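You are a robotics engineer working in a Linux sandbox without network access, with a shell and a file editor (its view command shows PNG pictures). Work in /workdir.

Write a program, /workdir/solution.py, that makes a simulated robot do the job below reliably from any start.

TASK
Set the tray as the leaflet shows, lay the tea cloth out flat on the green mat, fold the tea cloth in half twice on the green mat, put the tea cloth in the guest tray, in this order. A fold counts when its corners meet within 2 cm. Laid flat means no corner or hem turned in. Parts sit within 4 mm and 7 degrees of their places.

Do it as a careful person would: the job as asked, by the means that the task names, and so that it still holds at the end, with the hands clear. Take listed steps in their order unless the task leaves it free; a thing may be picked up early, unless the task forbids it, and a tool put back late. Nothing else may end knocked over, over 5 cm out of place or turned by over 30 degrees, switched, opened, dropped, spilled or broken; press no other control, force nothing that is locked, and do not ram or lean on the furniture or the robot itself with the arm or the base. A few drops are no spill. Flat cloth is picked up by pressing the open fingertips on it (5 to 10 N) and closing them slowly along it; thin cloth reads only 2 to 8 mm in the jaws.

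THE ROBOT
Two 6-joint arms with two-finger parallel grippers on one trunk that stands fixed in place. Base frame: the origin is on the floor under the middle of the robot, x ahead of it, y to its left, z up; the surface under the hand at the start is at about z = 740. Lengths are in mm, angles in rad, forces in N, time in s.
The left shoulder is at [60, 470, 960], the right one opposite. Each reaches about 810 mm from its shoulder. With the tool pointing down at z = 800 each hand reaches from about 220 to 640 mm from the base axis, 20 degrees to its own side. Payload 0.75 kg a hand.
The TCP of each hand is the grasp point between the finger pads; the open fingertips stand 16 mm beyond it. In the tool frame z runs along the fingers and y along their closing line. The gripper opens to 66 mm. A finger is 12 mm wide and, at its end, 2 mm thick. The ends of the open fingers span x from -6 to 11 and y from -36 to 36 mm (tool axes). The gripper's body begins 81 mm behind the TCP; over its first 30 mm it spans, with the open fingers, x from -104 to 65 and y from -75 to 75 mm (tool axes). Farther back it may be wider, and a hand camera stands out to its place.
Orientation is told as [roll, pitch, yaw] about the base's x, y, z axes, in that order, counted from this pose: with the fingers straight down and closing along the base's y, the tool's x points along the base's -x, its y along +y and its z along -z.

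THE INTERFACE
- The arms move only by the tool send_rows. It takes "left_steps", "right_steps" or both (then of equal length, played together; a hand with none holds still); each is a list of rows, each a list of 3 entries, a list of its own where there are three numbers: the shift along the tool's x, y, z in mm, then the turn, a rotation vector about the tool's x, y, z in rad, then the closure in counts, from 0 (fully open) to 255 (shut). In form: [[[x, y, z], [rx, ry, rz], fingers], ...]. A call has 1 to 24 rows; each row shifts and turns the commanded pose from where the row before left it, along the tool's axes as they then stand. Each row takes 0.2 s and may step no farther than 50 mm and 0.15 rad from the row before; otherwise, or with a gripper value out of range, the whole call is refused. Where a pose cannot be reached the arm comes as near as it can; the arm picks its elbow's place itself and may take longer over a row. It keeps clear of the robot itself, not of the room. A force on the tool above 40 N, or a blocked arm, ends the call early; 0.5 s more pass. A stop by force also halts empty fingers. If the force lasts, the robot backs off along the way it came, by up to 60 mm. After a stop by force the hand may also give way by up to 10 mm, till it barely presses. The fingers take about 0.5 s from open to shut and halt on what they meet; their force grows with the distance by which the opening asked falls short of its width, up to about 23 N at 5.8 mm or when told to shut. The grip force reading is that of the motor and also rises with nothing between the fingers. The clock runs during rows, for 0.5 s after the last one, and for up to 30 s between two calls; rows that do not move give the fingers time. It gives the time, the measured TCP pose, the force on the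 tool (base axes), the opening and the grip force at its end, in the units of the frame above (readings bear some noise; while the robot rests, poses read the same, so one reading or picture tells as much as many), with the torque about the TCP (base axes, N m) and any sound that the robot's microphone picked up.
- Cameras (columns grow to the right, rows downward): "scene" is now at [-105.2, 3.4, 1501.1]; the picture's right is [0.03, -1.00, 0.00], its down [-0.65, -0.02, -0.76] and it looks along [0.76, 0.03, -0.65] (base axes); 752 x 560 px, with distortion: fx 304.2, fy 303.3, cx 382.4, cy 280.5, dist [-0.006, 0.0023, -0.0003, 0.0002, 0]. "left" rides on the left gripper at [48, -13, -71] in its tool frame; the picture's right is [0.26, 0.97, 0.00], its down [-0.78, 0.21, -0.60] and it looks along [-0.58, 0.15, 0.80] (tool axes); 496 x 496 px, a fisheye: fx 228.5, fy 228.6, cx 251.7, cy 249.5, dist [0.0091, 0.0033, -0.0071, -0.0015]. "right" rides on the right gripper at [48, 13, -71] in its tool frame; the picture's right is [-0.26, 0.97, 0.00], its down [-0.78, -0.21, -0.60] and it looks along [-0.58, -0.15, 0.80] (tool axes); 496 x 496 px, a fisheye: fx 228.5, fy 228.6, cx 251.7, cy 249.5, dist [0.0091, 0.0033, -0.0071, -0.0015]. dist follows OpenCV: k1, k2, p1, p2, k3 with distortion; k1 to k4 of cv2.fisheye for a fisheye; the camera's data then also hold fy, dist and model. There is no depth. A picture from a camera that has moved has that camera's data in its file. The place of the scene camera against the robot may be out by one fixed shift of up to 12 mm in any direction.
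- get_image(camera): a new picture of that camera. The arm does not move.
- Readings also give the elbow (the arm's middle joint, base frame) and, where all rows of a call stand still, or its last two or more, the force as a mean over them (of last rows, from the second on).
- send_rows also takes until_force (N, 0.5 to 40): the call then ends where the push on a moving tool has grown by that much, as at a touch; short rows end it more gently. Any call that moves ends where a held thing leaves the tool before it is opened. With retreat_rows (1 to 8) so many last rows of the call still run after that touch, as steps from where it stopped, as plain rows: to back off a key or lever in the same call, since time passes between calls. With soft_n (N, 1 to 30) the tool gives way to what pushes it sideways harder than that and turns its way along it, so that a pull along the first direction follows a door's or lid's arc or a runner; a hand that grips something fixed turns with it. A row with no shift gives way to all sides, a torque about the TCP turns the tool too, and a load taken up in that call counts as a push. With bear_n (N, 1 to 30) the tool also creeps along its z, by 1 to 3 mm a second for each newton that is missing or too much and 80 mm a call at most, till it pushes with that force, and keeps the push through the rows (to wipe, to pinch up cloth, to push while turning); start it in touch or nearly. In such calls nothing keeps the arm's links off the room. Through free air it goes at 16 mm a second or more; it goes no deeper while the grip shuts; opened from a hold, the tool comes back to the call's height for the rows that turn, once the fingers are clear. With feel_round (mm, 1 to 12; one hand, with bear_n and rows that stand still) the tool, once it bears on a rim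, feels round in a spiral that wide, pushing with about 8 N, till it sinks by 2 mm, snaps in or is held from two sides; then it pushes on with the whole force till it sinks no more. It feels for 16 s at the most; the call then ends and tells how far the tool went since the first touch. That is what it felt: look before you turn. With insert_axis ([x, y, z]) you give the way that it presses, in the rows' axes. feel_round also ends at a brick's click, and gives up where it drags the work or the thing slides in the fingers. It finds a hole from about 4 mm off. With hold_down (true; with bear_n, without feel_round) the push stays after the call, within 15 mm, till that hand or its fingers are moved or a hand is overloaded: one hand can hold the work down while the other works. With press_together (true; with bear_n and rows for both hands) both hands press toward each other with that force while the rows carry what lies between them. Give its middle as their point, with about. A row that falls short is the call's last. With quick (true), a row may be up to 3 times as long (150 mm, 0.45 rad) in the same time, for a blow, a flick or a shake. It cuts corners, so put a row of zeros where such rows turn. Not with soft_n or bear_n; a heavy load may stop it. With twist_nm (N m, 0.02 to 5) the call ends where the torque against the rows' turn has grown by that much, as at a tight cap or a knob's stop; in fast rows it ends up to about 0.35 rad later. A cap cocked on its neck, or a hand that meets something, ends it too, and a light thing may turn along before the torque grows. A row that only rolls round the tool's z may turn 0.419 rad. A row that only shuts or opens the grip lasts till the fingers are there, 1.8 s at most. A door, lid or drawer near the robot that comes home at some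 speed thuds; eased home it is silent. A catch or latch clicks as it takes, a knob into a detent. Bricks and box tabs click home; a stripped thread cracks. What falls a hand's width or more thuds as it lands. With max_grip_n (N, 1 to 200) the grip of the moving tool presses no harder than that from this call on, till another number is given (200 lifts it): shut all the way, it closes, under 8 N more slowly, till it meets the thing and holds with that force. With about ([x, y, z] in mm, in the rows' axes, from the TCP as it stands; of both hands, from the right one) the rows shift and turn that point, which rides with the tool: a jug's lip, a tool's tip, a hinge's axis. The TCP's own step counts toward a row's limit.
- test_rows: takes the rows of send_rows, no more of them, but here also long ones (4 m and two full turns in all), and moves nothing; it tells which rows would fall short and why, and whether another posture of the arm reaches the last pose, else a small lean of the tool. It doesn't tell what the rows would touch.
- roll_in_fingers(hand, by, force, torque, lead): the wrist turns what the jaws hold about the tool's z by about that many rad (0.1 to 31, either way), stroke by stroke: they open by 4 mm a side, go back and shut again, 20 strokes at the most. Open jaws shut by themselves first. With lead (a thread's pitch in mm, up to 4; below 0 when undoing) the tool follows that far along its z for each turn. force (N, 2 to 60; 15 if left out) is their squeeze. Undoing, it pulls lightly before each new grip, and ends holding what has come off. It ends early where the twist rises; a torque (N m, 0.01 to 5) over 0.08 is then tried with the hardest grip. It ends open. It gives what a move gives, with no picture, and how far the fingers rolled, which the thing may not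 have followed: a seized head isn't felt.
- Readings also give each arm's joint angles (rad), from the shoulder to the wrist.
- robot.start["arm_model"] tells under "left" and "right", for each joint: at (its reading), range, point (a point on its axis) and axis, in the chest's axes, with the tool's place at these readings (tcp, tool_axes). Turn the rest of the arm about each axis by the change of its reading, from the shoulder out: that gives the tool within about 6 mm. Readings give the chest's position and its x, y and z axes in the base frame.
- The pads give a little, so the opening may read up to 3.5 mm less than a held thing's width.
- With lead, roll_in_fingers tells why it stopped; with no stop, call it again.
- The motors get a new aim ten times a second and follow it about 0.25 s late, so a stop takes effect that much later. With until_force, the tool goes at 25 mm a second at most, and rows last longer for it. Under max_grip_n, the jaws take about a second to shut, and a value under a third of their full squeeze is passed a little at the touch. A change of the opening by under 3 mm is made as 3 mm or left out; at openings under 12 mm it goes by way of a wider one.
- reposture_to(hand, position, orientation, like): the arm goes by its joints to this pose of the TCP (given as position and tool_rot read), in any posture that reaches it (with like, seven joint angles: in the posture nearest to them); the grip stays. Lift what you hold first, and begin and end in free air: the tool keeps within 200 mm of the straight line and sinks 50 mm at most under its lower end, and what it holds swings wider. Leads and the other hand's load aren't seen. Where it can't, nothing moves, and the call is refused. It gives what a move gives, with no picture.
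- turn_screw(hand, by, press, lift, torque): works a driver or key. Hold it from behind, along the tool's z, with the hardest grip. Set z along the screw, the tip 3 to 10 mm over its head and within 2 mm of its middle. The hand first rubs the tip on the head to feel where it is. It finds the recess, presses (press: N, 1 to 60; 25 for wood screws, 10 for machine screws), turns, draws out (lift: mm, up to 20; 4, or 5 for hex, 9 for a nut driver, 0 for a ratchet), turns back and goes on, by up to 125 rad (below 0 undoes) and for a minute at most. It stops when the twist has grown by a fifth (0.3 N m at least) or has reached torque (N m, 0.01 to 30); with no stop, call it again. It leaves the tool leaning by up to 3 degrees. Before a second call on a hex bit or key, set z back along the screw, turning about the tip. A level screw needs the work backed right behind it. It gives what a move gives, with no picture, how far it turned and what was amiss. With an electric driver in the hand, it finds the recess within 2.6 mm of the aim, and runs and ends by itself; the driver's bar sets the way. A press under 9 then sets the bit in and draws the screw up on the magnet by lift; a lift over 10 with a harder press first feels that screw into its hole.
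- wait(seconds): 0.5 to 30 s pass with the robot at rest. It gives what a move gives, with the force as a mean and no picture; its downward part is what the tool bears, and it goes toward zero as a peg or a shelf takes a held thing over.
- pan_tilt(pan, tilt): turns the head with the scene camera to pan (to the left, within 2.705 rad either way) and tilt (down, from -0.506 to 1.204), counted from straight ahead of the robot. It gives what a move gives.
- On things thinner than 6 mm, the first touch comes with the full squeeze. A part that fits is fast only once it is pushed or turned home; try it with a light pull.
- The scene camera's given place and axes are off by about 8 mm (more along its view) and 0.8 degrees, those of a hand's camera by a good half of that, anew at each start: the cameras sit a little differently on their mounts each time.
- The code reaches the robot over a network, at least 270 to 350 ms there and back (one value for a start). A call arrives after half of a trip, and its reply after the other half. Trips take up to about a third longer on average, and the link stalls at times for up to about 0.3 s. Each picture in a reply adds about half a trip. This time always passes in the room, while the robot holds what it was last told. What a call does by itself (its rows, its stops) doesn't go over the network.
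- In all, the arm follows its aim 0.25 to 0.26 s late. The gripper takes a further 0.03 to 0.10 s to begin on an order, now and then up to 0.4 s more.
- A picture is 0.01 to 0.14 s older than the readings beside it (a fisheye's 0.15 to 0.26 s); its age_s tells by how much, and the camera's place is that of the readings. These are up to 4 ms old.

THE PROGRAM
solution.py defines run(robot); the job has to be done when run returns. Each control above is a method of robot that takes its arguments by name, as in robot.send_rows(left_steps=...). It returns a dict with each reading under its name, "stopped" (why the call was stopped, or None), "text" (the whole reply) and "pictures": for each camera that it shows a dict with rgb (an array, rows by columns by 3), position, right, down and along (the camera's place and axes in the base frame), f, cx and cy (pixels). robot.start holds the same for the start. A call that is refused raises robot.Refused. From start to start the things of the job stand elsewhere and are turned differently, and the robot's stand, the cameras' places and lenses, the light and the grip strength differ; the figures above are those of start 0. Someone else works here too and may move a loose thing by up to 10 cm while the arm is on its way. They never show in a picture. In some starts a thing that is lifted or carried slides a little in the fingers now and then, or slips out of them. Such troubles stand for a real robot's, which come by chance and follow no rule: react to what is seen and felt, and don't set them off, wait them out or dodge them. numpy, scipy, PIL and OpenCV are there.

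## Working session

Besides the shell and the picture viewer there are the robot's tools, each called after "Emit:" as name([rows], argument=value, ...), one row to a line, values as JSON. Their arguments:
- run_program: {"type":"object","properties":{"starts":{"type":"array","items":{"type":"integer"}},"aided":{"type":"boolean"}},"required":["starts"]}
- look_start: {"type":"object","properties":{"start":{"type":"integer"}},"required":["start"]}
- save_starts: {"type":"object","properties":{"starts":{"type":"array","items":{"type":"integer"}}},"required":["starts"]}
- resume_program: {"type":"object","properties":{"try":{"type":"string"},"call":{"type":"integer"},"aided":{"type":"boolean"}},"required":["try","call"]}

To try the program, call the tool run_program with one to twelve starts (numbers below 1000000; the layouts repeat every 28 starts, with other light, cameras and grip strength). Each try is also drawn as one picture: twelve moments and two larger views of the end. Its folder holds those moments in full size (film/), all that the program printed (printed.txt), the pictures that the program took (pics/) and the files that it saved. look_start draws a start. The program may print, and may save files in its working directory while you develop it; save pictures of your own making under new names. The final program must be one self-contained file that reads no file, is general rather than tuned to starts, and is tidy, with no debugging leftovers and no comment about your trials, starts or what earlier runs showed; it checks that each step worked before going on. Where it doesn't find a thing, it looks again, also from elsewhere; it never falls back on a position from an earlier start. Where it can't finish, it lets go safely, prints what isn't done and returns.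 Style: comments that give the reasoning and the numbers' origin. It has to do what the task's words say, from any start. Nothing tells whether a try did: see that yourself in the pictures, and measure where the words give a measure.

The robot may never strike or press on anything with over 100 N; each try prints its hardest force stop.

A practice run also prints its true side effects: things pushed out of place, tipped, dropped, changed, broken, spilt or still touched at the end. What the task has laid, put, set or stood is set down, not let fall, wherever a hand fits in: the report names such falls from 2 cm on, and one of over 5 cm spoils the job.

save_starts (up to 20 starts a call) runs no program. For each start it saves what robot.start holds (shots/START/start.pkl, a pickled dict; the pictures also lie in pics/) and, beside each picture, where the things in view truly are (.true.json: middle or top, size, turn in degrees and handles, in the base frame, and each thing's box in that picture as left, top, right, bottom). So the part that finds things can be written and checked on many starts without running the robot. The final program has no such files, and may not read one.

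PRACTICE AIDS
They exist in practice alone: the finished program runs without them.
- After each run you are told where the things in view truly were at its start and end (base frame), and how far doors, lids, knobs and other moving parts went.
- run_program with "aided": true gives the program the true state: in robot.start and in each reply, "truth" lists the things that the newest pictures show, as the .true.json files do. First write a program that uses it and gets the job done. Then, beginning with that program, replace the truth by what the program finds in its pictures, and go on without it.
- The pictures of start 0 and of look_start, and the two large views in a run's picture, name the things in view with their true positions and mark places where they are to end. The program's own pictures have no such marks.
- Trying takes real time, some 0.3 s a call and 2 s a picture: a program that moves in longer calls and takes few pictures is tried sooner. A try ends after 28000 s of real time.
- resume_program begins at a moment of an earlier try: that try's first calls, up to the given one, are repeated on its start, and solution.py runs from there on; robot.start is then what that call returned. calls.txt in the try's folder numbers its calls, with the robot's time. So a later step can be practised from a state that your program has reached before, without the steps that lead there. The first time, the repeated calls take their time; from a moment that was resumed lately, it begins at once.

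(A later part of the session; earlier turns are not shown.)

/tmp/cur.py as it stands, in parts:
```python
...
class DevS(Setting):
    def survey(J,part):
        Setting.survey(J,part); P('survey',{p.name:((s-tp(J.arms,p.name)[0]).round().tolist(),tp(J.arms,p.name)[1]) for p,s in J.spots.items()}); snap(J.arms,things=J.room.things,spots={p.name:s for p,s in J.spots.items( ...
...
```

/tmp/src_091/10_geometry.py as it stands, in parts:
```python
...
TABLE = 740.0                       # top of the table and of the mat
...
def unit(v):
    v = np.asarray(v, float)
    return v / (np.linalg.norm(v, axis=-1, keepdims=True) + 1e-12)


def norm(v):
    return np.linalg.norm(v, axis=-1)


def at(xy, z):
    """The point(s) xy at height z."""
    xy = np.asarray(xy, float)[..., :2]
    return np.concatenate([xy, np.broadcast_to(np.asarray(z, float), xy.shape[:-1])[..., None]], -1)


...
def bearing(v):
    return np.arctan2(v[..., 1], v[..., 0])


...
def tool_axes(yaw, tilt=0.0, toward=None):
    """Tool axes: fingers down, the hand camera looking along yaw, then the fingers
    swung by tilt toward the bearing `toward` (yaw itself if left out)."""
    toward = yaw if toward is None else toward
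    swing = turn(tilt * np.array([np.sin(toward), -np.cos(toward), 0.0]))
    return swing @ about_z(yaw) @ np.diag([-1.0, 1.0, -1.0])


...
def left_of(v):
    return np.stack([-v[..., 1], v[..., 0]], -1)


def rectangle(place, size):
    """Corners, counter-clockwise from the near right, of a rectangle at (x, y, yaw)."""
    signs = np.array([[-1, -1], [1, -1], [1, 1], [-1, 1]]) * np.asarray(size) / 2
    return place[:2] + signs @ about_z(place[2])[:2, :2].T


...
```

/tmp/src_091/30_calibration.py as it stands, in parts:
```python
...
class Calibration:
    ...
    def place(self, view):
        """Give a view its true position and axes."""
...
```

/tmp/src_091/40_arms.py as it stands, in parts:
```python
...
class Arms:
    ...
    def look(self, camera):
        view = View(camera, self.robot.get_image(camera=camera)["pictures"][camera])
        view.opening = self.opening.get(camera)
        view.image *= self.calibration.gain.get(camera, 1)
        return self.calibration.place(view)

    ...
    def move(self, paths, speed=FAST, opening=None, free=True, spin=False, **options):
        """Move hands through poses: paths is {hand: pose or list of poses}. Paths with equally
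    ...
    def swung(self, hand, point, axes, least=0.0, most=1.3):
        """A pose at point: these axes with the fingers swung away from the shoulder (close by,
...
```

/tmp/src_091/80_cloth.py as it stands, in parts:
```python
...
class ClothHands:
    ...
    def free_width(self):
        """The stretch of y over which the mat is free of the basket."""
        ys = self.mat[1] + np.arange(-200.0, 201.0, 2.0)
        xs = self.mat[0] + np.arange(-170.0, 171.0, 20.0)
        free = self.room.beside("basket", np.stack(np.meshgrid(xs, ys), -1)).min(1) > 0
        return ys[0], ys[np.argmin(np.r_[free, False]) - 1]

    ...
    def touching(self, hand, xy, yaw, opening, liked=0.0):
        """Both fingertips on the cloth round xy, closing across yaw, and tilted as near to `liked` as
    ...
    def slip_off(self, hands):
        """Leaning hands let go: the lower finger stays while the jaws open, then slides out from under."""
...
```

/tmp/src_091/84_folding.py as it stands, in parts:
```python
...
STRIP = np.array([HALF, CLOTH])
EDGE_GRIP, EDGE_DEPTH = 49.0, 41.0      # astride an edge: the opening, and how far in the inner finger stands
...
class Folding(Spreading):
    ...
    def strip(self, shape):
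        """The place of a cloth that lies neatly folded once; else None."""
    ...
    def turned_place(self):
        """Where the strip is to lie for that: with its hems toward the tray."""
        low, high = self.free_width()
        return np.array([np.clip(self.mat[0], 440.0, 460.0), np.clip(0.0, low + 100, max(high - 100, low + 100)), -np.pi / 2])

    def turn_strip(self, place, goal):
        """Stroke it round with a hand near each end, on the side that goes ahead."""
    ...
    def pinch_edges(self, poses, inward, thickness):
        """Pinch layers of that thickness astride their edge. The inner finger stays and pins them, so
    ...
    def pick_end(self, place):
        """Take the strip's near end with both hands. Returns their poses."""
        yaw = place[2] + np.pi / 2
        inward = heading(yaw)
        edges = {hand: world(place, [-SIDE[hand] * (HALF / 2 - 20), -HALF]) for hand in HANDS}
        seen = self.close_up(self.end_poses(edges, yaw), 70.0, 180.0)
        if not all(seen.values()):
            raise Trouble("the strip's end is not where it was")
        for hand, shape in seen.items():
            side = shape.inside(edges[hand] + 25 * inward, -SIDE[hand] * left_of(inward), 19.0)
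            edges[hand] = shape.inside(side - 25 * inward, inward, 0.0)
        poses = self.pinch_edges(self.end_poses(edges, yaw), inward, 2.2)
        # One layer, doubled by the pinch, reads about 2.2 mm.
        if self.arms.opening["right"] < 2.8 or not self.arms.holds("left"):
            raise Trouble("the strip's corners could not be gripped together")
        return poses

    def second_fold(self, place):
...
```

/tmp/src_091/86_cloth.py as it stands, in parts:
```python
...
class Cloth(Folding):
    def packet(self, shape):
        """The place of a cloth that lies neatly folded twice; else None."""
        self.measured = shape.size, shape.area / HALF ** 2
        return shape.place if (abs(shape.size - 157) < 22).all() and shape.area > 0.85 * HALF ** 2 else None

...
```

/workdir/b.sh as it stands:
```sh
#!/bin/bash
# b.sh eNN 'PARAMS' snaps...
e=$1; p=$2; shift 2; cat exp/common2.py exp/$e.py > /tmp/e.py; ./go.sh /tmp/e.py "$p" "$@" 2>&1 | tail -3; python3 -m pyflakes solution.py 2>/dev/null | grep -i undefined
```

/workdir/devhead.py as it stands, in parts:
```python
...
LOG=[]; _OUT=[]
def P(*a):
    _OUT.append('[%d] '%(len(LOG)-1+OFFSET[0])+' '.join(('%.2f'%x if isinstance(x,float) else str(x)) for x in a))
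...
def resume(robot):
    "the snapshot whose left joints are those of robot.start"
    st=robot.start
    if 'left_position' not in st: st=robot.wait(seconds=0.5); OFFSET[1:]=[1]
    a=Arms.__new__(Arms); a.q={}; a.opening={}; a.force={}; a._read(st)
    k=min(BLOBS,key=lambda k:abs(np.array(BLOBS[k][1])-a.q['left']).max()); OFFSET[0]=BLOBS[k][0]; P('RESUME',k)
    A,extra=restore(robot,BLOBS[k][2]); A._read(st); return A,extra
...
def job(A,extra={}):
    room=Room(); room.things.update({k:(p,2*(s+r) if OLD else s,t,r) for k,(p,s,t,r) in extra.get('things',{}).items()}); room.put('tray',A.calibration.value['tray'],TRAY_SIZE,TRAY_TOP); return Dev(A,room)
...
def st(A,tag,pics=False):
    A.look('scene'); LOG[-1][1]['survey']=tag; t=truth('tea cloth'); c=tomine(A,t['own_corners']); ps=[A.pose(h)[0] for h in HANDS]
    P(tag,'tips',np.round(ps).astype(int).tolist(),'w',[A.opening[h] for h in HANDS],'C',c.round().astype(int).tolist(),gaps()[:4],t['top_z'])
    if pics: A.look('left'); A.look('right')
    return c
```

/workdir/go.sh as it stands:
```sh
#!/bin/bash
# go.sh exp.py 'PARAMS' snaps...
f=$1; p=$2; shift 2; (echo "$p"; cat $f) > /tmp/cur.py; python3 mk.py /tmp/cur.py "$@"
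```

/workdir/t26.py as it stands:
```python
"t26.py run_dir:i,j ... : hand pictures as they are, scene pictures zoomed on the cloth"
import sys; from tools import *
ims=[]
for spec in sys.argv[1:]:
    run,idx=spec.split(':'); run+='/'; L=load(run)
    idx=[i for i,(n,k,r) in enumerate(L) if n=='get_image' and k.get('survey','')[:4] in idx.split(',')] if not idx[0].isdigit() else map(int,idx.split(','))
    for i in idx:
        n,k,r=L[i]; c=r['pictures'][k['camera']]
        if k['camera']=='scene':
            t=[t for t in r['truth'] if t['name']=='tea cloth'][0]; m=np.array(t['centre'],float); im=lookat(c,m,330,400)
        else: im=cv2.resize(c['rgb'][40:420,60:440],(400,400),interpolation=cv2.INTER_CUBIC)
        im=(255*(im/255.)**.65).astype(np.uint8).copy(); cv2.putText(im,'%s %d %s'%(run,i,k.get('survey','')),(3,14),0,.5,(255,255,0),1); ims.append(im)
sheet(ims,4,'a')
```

```bash
cd /workdir && for r in $(ls runs | grep -E '^0(5[7-9]|6[0-5])'); do echo == $r $(tail -1 runs/$r/solution.py | cut -c1-120); grep -vE "SNAP|RESUME|real" runs/$r/out.txt | tail -9 | cut -c1-210; done
```

```text
== 057_start22 J=job(A,x); s=J.spread(); J.first_fold(s); s=J.survey(); J.second_fold(s); J.survey()
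[124] aim off [-3.8, 2.3]
[128] press ('l', 'x -0.7 y 2.0 z 2.0 roll 0.3 tilt 0 F 7 up 3') ('r', 'x -4.4 y -1.2 z 1.9 roll -0.4 tilt 0 F 7 up -2')
[131] pinched [2.6, 2.4]
[139] SURVEY first_fold t 338 area 0.48 box 156 306 0.52 756.00 [[443, -126, 742], [446, -119, 747], [444, 172, 742], [439, 172, 741]] [8, 5, 298, 291, 298, 291]
[139] > second_fold
[139] fold {'l': [434.0, 23.0], 'r': [326.0, 30.0]} crease [383. -13.] turn 0.06 way [-0. -1.]
[146] press ('l', 'x -1.2 y 0.5 z 3.0 roll -0.3 tilt 2 F 8 up 4') ('r', 'x -3.3 y 3.6 z 1.9 roll 0.3 tilt 34 F 6 up -4')
[149] pinched [2.2, 1.8]
[159] SURVEY second_fold t 388 area 0.29 box 172 174 0.31 781.00 [[384, 118, 741], [458, 86, 741], [457, 114, 741], [352, 127, 741]] [81, 106, 33, 28, 73, 114]
== 058_start26 J=job(A,x); s=J.spread(); J.first_fold(s); s=J.survey(); J.second_fold(s); J.survey()
[175] aim off [-6.8, 3.3]
[177] press ('l', 'x 0.2 y 1.1 z 1.8 roll 0.1 tilt 0 F 7 up -2') ('r', 'x -1.3 y -1.3 z 1.7 roll -0.1 tilt 0 F 7 up -2')
[180] pinched [2.9, 2.3]
[189] SURVEY first_fold t 440 area 0.48 box 155 302 0.53 755.00 [[599, -6, 741], [418, -239, 741], [423, -243, 741], [593, -8, 743]] [295, 290, 6, 6, 295, 290]
[189] > second_fold
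[189] fold {'r': [497.0, -112.0], 'l': [410.0, -52.0]} crease [ 418. -139.] turn 0.00 way [-0.6 -0.8]
[193] press ('r', 'x -3.2 y 1.7 z 1.8 roll 0.3 tilt 0 F 5 up -2') ('l', 'x -4.7 y -2.1 z 2.4 roll -0.3 tilt 34 F 6 up -4')
[196] pinched [2.7, 2.1]
[206] SURVEY second_fold t 494 area 0.26 box 177 157 0.30 770.00 [[562, -60, 741], [519, -50, 741], [529, -82, 742], [551, -84, 741]] [44, 22, 26, 34, 40, 47]
== 059_start22 J.fold=fold; J.second_fold(s); J.survey()
[142] before tips [[291, 641, 985], [292, -640, 987]] w [31.9, 32.6] C [[443, -126, 742], [446, -119, 747], [444, 172, 742], [439, 172, 741]] [8, 5, 298, 291] 756.00
[145] press ('l', 'x -0.8 y -0.7 z 3.1 roll -0.4 tilt 2 F 8 up -2') ('r', 'x -2.2 y 1.6 z 1.9 roll 0.2 tilt 34 F 6 up -2')
[146] press tips [[435, 23, 743], [327, 31, 745]] w [48.8, 48.6] C [[443, -126, 743], [445, -120, 747], [444, 173, 742], [439, 172, 741]] [6, 5, 298, 293] 755.00
[151] shut tips [[436, 21, 743], [330, 33, 746]] w [3.7, 6.6] C [[424, -118, 743], [429, -105, 747], [460, 148, 741], [450, 155, 741]] [14, 12, 274, 255] 765.00
[155] l20 tips [[433, 24, 755], [327, 28, 758]] w [2.2, 2.2] C [[420, -116, 742], [425, -103, 746], [447, 154, 741], [437, 162, 741]] [14, 13, 279, 258] 769.00
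[159] half tips [[433, 24, 826], [325, 31, 832]] w [2.2, 2.2] C [[412, -78, 741], [425, -58, 743], [435, 112, 741], [417, 119, 741]] [24, 19, 197, 170] 843.00
[165] hang tips [[436, 169, 916], [329, 173, 919]] w [2.2, 2.2] C [[329, 151, 741], [435, 156, 786], [425, 182, 785], [274, 204, 741]] [106, 152, 76, 28] 930.00
[170] laid tips [[438, -15, 751], [331, -3, 753]] w [2.2, 2.2] C [[343, 153, 741], [446, 79, 741], [452, 117, 741], [270, 162, 745]] [127, 187, 73, 38] 770.00
[177] SURVEY second t 403 area 0.33 box 224 188 0.36 778.00 [[344, 159, 741], [449, 81, 741], [456, 121, 741], [270, 168, 745]] [131, 192, 75, 41, 118, 199]
== 060_start22 J.fold=fold; J.second_fold(s); J.survey()
[141] SURVEY in t 340 area 0.48 box 155 305 0.52 756.00 [[443, -126, 742], [446, -119, 747], [444, 172, 742], [439, 172, 741]] [8, 5, 298, 291, 298, 291]
[141] > second_fold
[144] press ('l', 'x -0.4 y -1.0 z 3.0 roll -0.3 tilt 2 F 7 up -2') ('r', 'x -1.6 y 2.9 z 2.0 roll 0.5 tilt 34 F 5 up -2')
[145] press tips [[435, 22, 743], [327, 32, 746]] w [64.9, 64.7] C [[442, -126, 743], [444, -120, 747], [445, 172, 742], [440, 172, 741]] [6, 5, 298, 292] 755.00
[147] w14 tips [[434, 21, 743], [328, 34, 746]] w [13.2, 12.5] C [[444, -103, 742], [445, -97, 747], [456, 139, 742], [450, 140, 741]] [6, 6, 243, 236] 769.00
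[149] shut tips [[434, 20, 743], [329, 35, 746]] w [3.7, 4.0] C [[442, -100, 742], [443, -93, 746], [458, 134, 741], [452, 136, 741]] [7, 6, 236, 227] 771.00
[151] gather [array([-23., -23.,  33.,  32.]), array([-26., -27.,  38.,  36.])]
[156] hang tips [[435, 171, 913], [330, 170, 918]] w [3.3, 3.3] C [[452, 173, 791], [454, 143, 804], [430, 171, 796], [409, 173, 788]] [30, 21, 43, 37] 941.00
[165] SURVEY second t 401 area 0.26 box 169 159 0.27 780.00 [[445, 75, 741], [453, 42, 741], [454, 104, 741], [432, 89, 741]] [34, 27, 19, 62, 30, 51]
== 061_start22 J.fold=fold; J.second_fold(s); J.survey()
[141] SURVEY in t 340 area 0.48 box 156 303 0.52 756.00 [[443, -126, 742], [446, -119, 747], [444, 172, 742], [439, 172, 741]] [8, 5, 298, 291, 298, 291]
[141] > second_fold
[148] press ('l', 'x -5.3 y -7.1 z 3.2 roll -1.3 tilt 0 F 17 up -12') ('r', 'x -4.1 y 7.9 z 2.3 roll 0.8 tilt 34 F 15 up -13')
[149] press tips [[437, 17, 743], [329, 37, 746]] w [49.1, 49.1] C [[436, -129, 743], [439, -123, 747], [452, 168, 742], [447, 167, 741]] [7, 5, 296, 291] 755.00
[151] w14 tips [[440, 17, 743], [332, 39, 745]] w [13.4, 12.3] C [[428, -124, 741], [436, -113, 746], [460, 147, 741], [453, 149, 741]] [14, 7, 274, 261] 758.00
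[153] shut tips [[440, 17, 743], [332, 39, 745]] w [4.0, 6.6] C [[428, -124, 741], [437, -113, 747], [459, 147, 741], [451, 149, 741]] [14, 8, 274, 261] 759.00
[155] gather [array([ -5., -10.,  21.,  18.]), array([ -5., -10.,  21.,  18.])]
[160] hang tips [[434, 168, 919], [328, 169, 919]] w [2.2, 3.5] C [[326, 135, 741], [440, 145, 789], [421, 168, 788], [373, 171, 763]] [114, 48, 59, 30] 933.00
[169] SURVEY second t 399 area 0.29 box 183 198 0.32 769.00 [[308, 144, 741], [444, 90, 741], [428, 121, 741], [352, 141, 754]] [146, 79, 44, 35, 122, 105]
== 062_start22 J.fold=fold; J.second_fold(s); J.survey()
    pair.go([pair.station(crease+[100,0],915,tr),down[0]+[0,0,25,0,0]],14); A.grip(HANDS,[0]*3)
    ~~~~~~~^^^^^^^^^^^^^^^^^^^^^^^^^^^^^^^^^^^^^^^^^^^^^^^^^^^^^^^^^^^^^^^
  File "solution.py", line 1061, in go
    self.arms.move(paths, speed, **options)
    ~~~~~~~~~~~~~~^^^^^^^^^^^^^^^^^^^^^^^^^
  File "solution.py", line 627, in move
    raise Trouble("the hands would touch each other")
<run_path>.Trouble: the hands would touch each other

== 063_start22 J.fold=fold; J.second_fold(s); J.survey()
    lay(80,.75); rel('lean',1); drag(15,750); rel('low'); lift(); rel('hang2')
    ~~~^^^^^^^^
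  File "solution.py", line 1654, in lay
    A.move({h:[(p,about_y(-lean*k)@R) for (p,R),k in zip(paths[h],sh)] for h in HANDS},10)
    ~~~~~~^^^^^^^^^^^^^^^^^^^^^^^^^^^^^^^^^^^^^^^^^^^^^^^^^^^^^^^^^^^^^^^^^^^^^^^^^^^^^^^^
  File "solution.py", line 627, in move
    raise Trouble("the hands would touch each other")
<run_path>.Trouble: the hands would touch each other

== 064_start22 J.survey(); side('ironed')
[139] laid tips [[307, 166, 744], [309, -103, 746]] w [9.0, 2.2] C [[439, -128, 744], [441, -115, 748], [430, 181, 741], [436, 173, 741]] [13, 10, 301, 296] 759.00
[144] SURVEY first_fold t 338 area 0.48 box 153 313 0.52 755.00 [[450, -122, 743], [452, -109, 747], [428, 181, 741], [435, 173, 741]] [13, 11, 295, 291, 304, 283]
[147] roll tips [[291, 639, 986], [303, -37, 799]] w [31.9, 66.0] C [[450, -122, 743], [452, -109, 747], [428, 181, 741], [435, 173, 741]] [13, 11, 295, 291] 755.00
[150] press ('r', 'x -1.0 y 2.4 z 2.6 roll 0.6 tilt 0 F 5 up -2')
[156] press ('l', 'x -2.1 y 0.0 z 2.3 roll 0.2 tilt 0 F 8 up 3')
[163] press ('r', 'x -0.9 y 0.5 z 3.0 roll 0.2 tilt 0 F 6 up 6')
[169] press ('l', 'x -1.0 y 0.7 z 2.2 roll -0.0 tilt 0 F 8 up 4')
[172] SURVEY first_fold t 414 area 0.49 box 157 311 0.52 754.00 [[445, -123, 744], [447, -110, 748], [425, 182, 741], [432, 174, 741]] [13, 11, 297, 293, 306, 284]
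[175] ironed tips [[294, 641, 987], [304, -40, 802]] w [66.0, 66.0] C [[445, -123, 744], [447, -110, 748], [425, 182, 741], [432, 174, 741]] [13, 11, 297, 293] 754.00
== 065_start22 J.fold=fold; J.second_fold(s); J.survey()
    lay(60,.75); rel('lean',1); drag(15,750); rel('low'); lift(); rel('hang2')
    ~~~^^^^^^^^
  File "solution.py", line 1655, in lay
    A.move({h:[(p,about_y(-lean*k)@R) for (p,R),k in zip(paths[h],sh)] for h in HANDS},10)
    ~~~~~~^^^^^^^^^^^^^^^^^^^^^^^^^^^^^^^^^^^^^^^^^^^^^^^^^^^^^^^^^^^^^^^^^^^^^^^^^^^^^^^^
  File "solution.py", line 627, in move
    raise Trouble("the hands would touch each other")
<run_path>.Trouble: the hands would touch each other
```

```bash
cd /workdir
cat > exp/e67.py <<'E'

@harness
def run(robot):
    A,extra=resume(robot); J=job(A,extra); s=J.survey(); place=J.strip(s); C=st(A,'start'); yaw=place[2]; J.last='second'
    held=np.argsort(C[:,1])[:2]; foot=np.argsort(C[:,1])[2:]; H='right'
    O=C[held].mean(0)[:2]; u=unit(C[foot].mean(0)[:2]-O); v=-left_of(u)
    edge=O-MID*v
    pose=J.touching(H,edge+(EDGE_DEPTH-EDGE_GRIP/2)*u,bearing(v),EDGE_GRIP)
    J.pinch_edges({H:pose},u,2.2)
    def pose(xy,z,tilt): return A.swung(H,at(xy,TABLE+z),tool_axes(0.,tilt,np.pi/2))
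    p,R=A.pose(H); X=p[0]; low=J.free_width()[0]; fy=low+185
    A.move({'left':(np.array([400.,120,880]),tool_axes(-np.pi/2,.5))},opening=66)
    A.move({H:[pose((X,p[1]-40),60,.2),pose((X,p[1]-90),100,.2),pose((X,fy-195),TOP,0.)]},10); C=st(A,'top'); A.look('left'); LOG[-1][1]['survey']='top'; p,R=A.pose(H); P('in hand',(C[held]-p)@R)
    for k,angles in enumerate(((-10,10,30),(45,60),(72,82,90))):
        f=C[foot].mean(0); end=np.array([f[0]-MID,f[1]-GY]); cy=f[1]-150
        ps=[pose((X+(end[0]-X)*np.clip(a/60,0,1),cy+(end[1]-cy)*np.sin(np.radians(a))),10+(TOP-10)*np.cos(np.radians(a)),-LEAN*min(1,(a+30)/80)) for a in angles]
        A.move({H:ps},8); C=st(A,'arc%d'%k); A.look('left'); LOG[-1][1]['survey']='arc'; P('lean',np.arcsin(A.pose(H)[1][1,2]))
    J.slip_off([H]); st(A,'free'); A.look('left'); LOG[-1][1]['survey']='free'; s=J.survey(); P(Cloth.packet(J,s),J.measured)
E
./b.sh e67 'LIMIT=900;OLD=True;MID=73;EDGE_DEPTH=25.;EDGE_GRIP=36.;TOP=125;GY=EDGE_DEPTH-2;LEAN=.6' 085_start14:113
```

```text
(no output)
```

Emit:
resume_program(try="085_start14", call=113, aided=true)

```text
start 14: the program ran to its end; ended at 330 s after 33 calls; force stops 0; side effects: none; picture: runs/093_start14/film.png
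truly, at the start (base frame, mm): drip bowl middle [545.0, 394.0, 755.0], turned 175.0 degrees; tea mug middle [604.0, 204.0, 777.0], turned -75.0 degrees; tea infuser middle [726.0, 281.0, 764.0], turned 142.0 degrees; mug lid middle [609.0, 306.0, 754.0], turned -152.0 degrees; tea cloth middle [392.0, 307.0, 760.0], its own corners [[312.0, 383.0, 750.0], [327.0, 214.0, 749.0], [462.0, 222.0, 745.0], [467.0, 399.0, 745.0]], 32% lying open; green mat top [465.0, -70.0, 740.0], turned -90.0 degrees; tray top [413.0, -400.0, 746.0], turned -90.0 degrees; bamboo basket middle [394.0, 307.0, 755.0], turned -87.0 degrees
truly, at the end (base frame, mm): drip bowl middle [545.0, 394.0, 755.0], turned 175.0 degrees; tea mug middle [604.0, 204.0, 777.0], turned -75.0 degrees; tea infuser middle [726.0, 281.0, 764.0], turned 142.0 degrees; mug lid middle [609.0, 306.0, 754.0], turned -152.0 degrees; tea cloth middle [403.0, -132.0, 747.0], its own corners [[475.0, -55.0, 744.0], [453.0, -66.0, 748.0], [449.0, -53.0, 773.0], [474.0, -68.0, 747.0]], 26% lying open; green mat top [465.0, -70.0, 740.0], turned -90.0 degrees; tray top [413.0, -400.0, 746.0], turned -90.0 degrees; guest tray middle [460.0, -400.0, 748.0], turned 180.0 degrees; bamboo basket middle [394.0, 307.0, 755.0], turned -87.0 degrees
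```

```bash
cd /workdir && d=$(ls runs | tail -1); echo $d; cut -c1-250 runs/$d/out.txt; python3 t26.py $d:pinc,edge,top,arc,arc0,arc1,arc2,free,seco
```

```text
093_start14
[113] RESUME 085_start14:113
[115] SURVEY in t 270 area 0.48 box 157 310 0.52 756.00 [[473, 127, 744], [475, -173, 741], [474, -176, 746], [468, 124, 745]] [300, 300, 6, 3, 303, 297]
[115] SNAP
[115] strip [402.5 -28.4   0. ] (array([148.4, 150.8]), array([300.8, 303.5]))
[116] start tips [[290, 639, 986], [290, -640, 988]] w [60.1, 59.8] C [[472, 127, 744], [474, -173, 741], [473, -176, 746], [467, 124, 745]] [300, 300, 6, 3] 756.00
[116] edge aim [('r', [[-72.0, -8.0], [-74.0, -6.0]])]
[118] press ('r', 'x -0.4 y 3.2 z 1.7 roll 4.0 tilt 4 F 10 up -2')
[122] pinched tips [[291, 640, 987], [401, -156, 760]] w [60.1, 2.4] C [[472, 117, 744], [466, -179, 748], [464, -179, 771], [467, 114, 745]] [296, 293, 6, 2] 776.00
[122] in hand [[-62.0, -23.0, -11.0], [-64.0, -23.0, 12.0]]
[126] top tips [[402, 123, 881], [400, -280, 866]] w [66.0, 2.4] C [[475, -54, 745], [445, -319, 841], [463, -302, 881], [473, -67, 747]] [267, 235, 13, 25] 881.00
[127] in hand [[-63.3 -22.1 -15.1]
 [-45.2 -38.8  25. ]]
[129] arc0 tips [[402, 122, 882], [402, -146, 852]] w [66.0, 2.4] C [[475, -55, 745], [464, -116, 836], [469, -128, 856], [473, -67, 747]] [62, 61, 12, 13] 887.00
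[130] lean -0.44
[132] arc1 tips [[403, 122, 882], [400, -101, 808]] w [66.0, 2.4] C [[475, -55, 745], [460, -75, 783], [466, -80, 813], [473, -67, 747]] [25, 15, 12, 8] 842.00
[133] lean -0.56
[135] arc2 tips [[403, 121, 882], [399, -87, 751]] w [66.0, 2.5] C [[475, -54, 744], [453, -67, 753], [447, -49, 772], [473, -67, 747]] [26, 32, 13, 19] 779.00
[136] lean -0.46
[137] down tips [[403, 121, 882], [399, -87, 751]] w [66.0, 2.5] C [[475, -54, 744], [453, -67, 753], [447, -49, 772], [473, -67, 747]] [26, 32, 13, 19] 780.00
[143] free tips [[403, 121, 882], [390, -57, 851]] w [66.0, 59.6] C [[474, -55, 744], [452, -66, 748], [448, -53, 773], [473, -68, 747]] [25, 29, 13, 14] 776.00
[146] SURVEY second t 328 area 0.24 box 156 152 0.26 776.00 [[475, -55, 744], [453, -66, 748], [449, -53, 773], [474, -68, 747]] [25, 29, 13, 14, 26, 21]
[146] SNAP
[146] [ 407.5 -137.2    0.1] (array([156.9, 152.2]), 0.950428488248403)
[146] real 161.63
```

View /workdir/v/a.png

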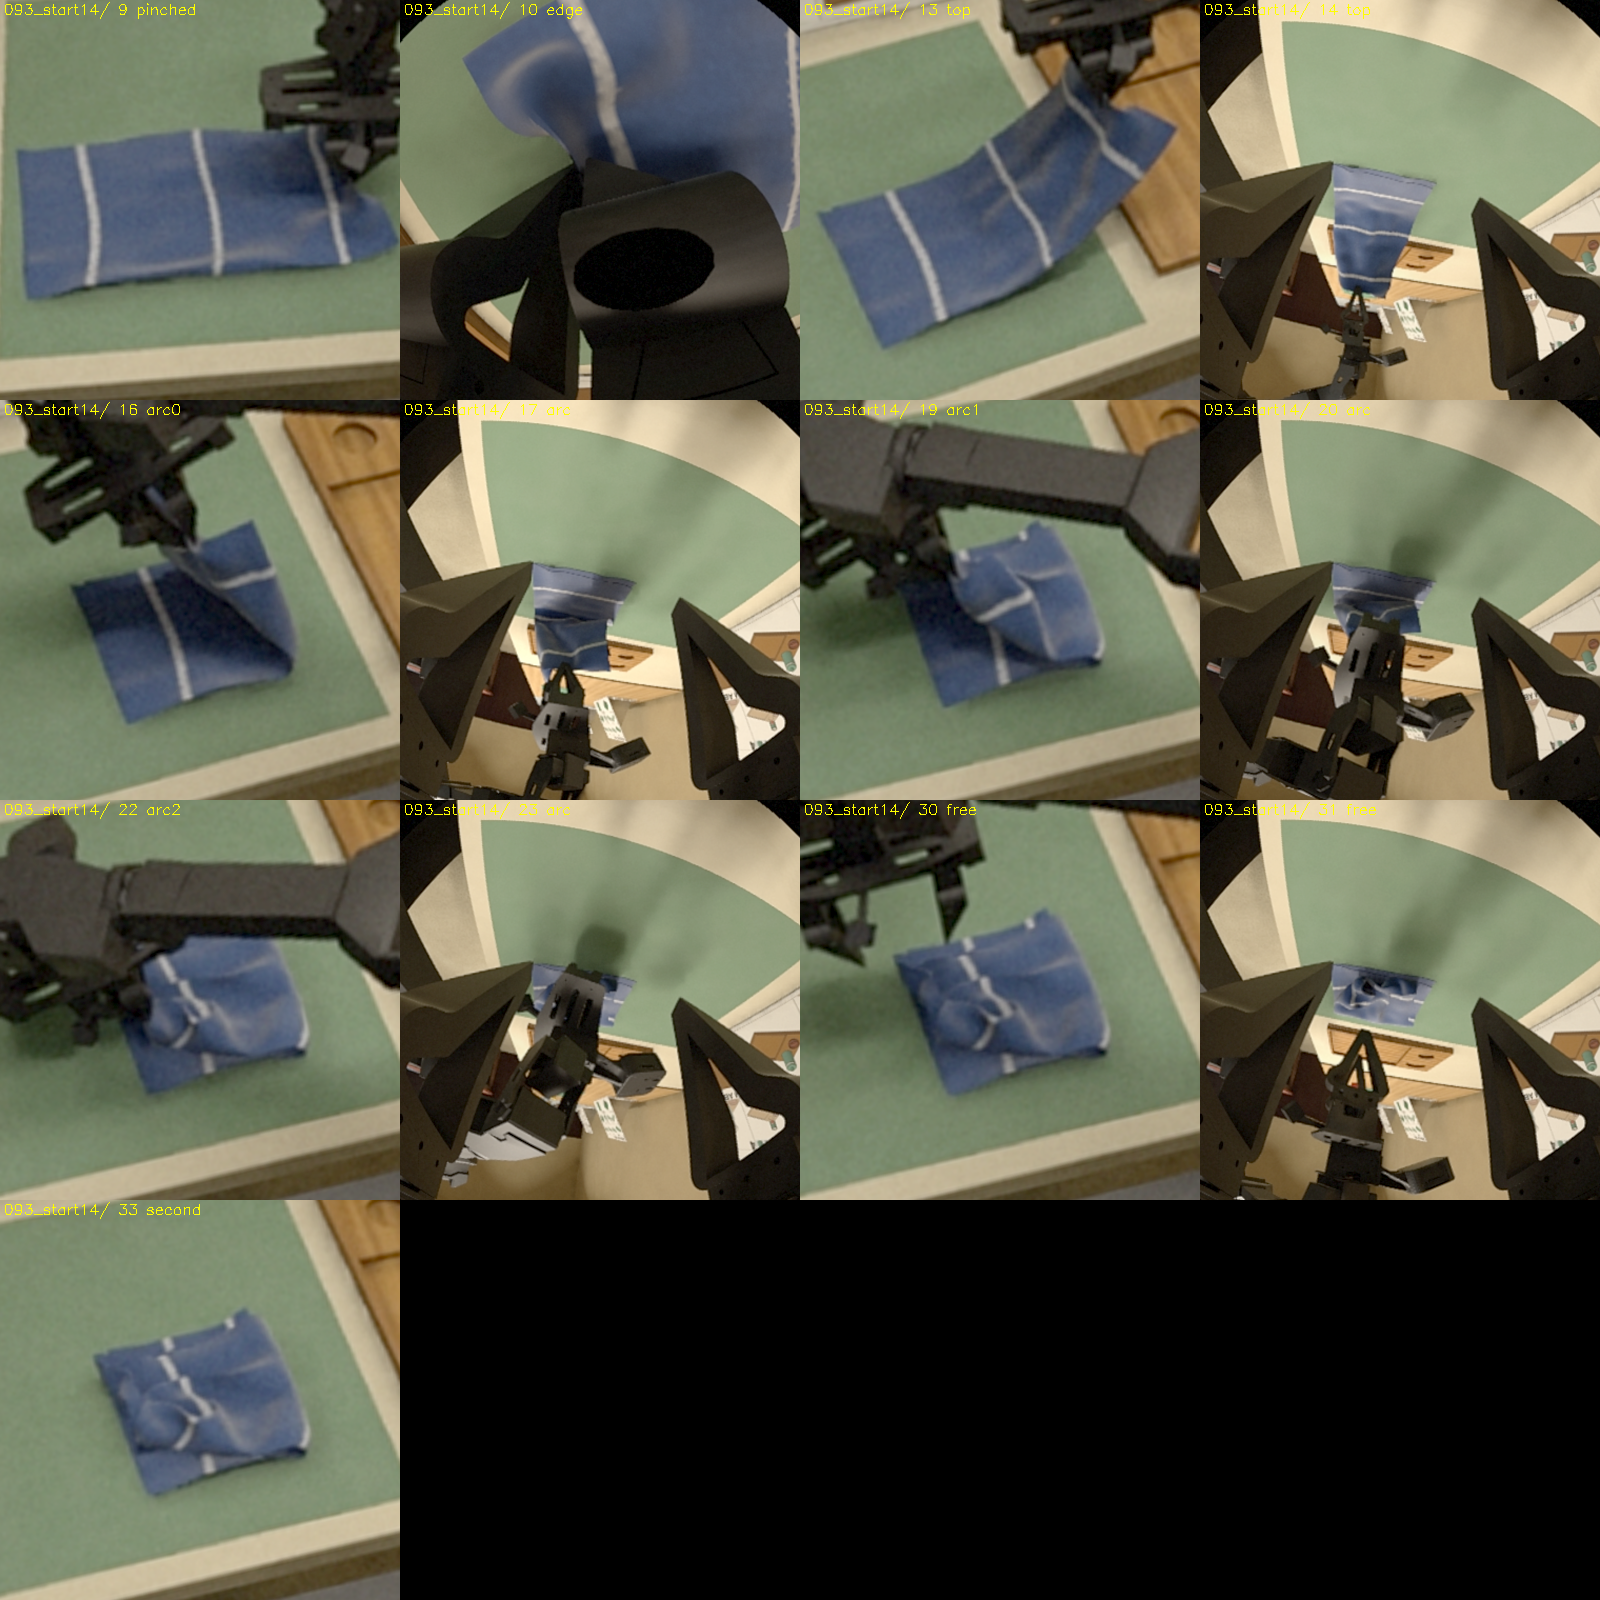

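```bash
cd /workdir && sed -i 's/self.arms.opening\["right"\] < 2.8 or/self.arms.opening["right"] < 1.8 or/' src/84_folding.py && cat > exp/e68.py <<'E'

@harness
def run(robot):
    A,extra=resume(robot); J=job(A,extra); s=J.survey(); place=J.strip(s)
    for _ in range(3):
        goal=J.turned_place(); P('goal',goal)
        if norm(rectangle(place,STRIP)-rectangle(goal,STRIP)).max()<30: break
        J.turn_strip(place,goal); place=J.strip(J.survey())
    J.second_fold(place); s=J.survey(); P(Cloth.packet(J,s),J.measured)
E
./b.sh e68 'LIMIT=900;OLD=True;EDGE_DEPTH=25.;EDGE_GRIP=36.;END_TAB=20.;LIFTED=(-165,150)' 085_start14:113
```

```text
(no output)
```

Emit:
resume_program(try="085_start14", call=113, aided=true)

```text
start 14: the program ran to its end; ended at 358 s after 40 calls; force stops 0; side effects: none; picture: runs/094_start14/film.png
truly, at the start (base frame, mm): drip bowl middle [545.0, 394.0, 755.0], turned 175.0 degrees; tea mug middle [604.0, 204.0, 777.0], turned -75.0 degrees; tea infuser middle [726.0, 281.0, 764.0], turned 142.0 degrees; mug lid middle [609.0, 306.0, 754.0], turned -152.0 degrees; tea cloth middle [392.0, 307.0, 760.0], its own corners [[312.0, 383.0, 750.0], [327.0, 214.0, 749.0], [462.0, 222.0, 745.0], [467.0, 399.0, 745.0]], 32% lying open; green mat top [465.0, -70.0, 740.0], turned -90.0 degrees; tray top [413.0, -400.0, 746.0], turned -90.0 degrees; bamboo basket middle [394.0, 307.0, 755.0], turned -87.0 degrees
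truly, at the end (base frame, mm): drip bowl middle [545.0, 394.0, 755.0], turned 175.0 degrees; tea mug middle [604.0, 204.0, 777.0], turned -75.0 degrees; tea infuser middle [726.0, 281.0, 764.0], turned 142.0 degrees; mug lid middle [609.0, 306.0, 754.0], turned -152.0 degrees; tea cloth middle [424.0, 22.0, 748.0], its own corners [[487.0, -65.0, 744.0], [371.0, 69.0, 775.0], [504.0, -49.0, 741.0], [475.0, -63.0, 746.0]], 26% lying open; green mat top [465.0, -70.0, 740.0], turned -90.0 degrees; tray top [413.0, -400.0, 746.0], turned -90.0 degrees; guest tray middle [460.0, -400.0, 748.0], turned 180.0 degrees; bamboo basket middle [394.0, 307.0, 755.0], turned -87.0 degrees
```

```bash
cd /workdir && d=$(ls runs | tail -1); echo $d; cut -c1-250 runs/$d/out.txt; python3 t26.py $d:pinc,edge,foot,down,seco
```

```text
094_start14
[113] RESUME 085_start14:113
[115] SURVEY in t 270 area 0.48 box 156 310 0.52 756.00 [[473, 127, 744], [475, -173, 741], [474, -176, 746], [468, 124, 745]] [300, 300, 6, 3, 303, 297]
[115] SNAP
[115] strip [402.5 -28.4   0. ] (array([148.2, 150.8]), array([300.8, 303.4]))
[115] goal [460.    0.   -1.6]
[115] > turn_strip
[122] > stroke {'left': ([422.0, 67.0], [136.0, -87.0]), 'right': ([383.0, -124.0], [-21.0, 144.0])}
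[125] SURVEY stroke t 298 area 0.48 box 311 154 0.51 756.00 [[622, -67, 745], [325, -72, 741], [322, -70, 744], [617, -64, 745]] [297, 295, 6, 4, 300, 292]
[125] SNAP
[125] strip [465.3   2.4  -1.6] (array([149.4, 148.6]), array([296.8, 301.3]))
[125] goal [460.    0.   -1.6]
[125] > second_fold
[129] edge aim [('l', [[118.0, -4.0], [119.0, -7.0]]), ('r', [[-23.0, -5.0], [-26.0, -2.0]])]
[131] press ('l', 'x 1.1 y 0.4 z 1.9 roll -3.3 tilt 19 F 12 up -2') ('r', 'x -0.1 y -0.7 z 2.9 roll 3.6 tilt 19 F 12 up -2')
[135] pinched tips [[326, 53, 760], [336, -42, 761]] w [2.5, 2.9] C [[609, -64, 746], [316, -61, 741], [337, -57, 775], [598, -64, 746]] [293, 261, 11, 21] 775.00
[135] in hand [[109.0, -10.0, 21.0], [102.0, 11.0, 54.0]]
[142] foot goal [460.   0.   0.] seen [487.5  11.    0. ] 0.03 true [[488, -65, 746], [245, 58, 795], [289, -69, 904], [476, -63, 746]] [272, 187, 12, 134]
[145] down tips [[464, 61, 755], [467, -42, 755]] w [2.3, 2.8] C [[486, -64, 745], [379, 69, 784], [471, -59, 766], [475, -62, 744]] [171, 5, 11, 158] 784.00
[153] SURVEY second_fold t 357 area 0.23 box 149 162 0.26 775.00 [[487, -65, 744], [371, 69, 775], [504, -49, 741], [475, -63, 746]] [177, 32, 12, 178, 23, 168]
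[153] SNAP
[153] [435.   15.7  -0.2] (array([149.3, 162.9]), 0.9183674696012295)
[153] real 198.59
```

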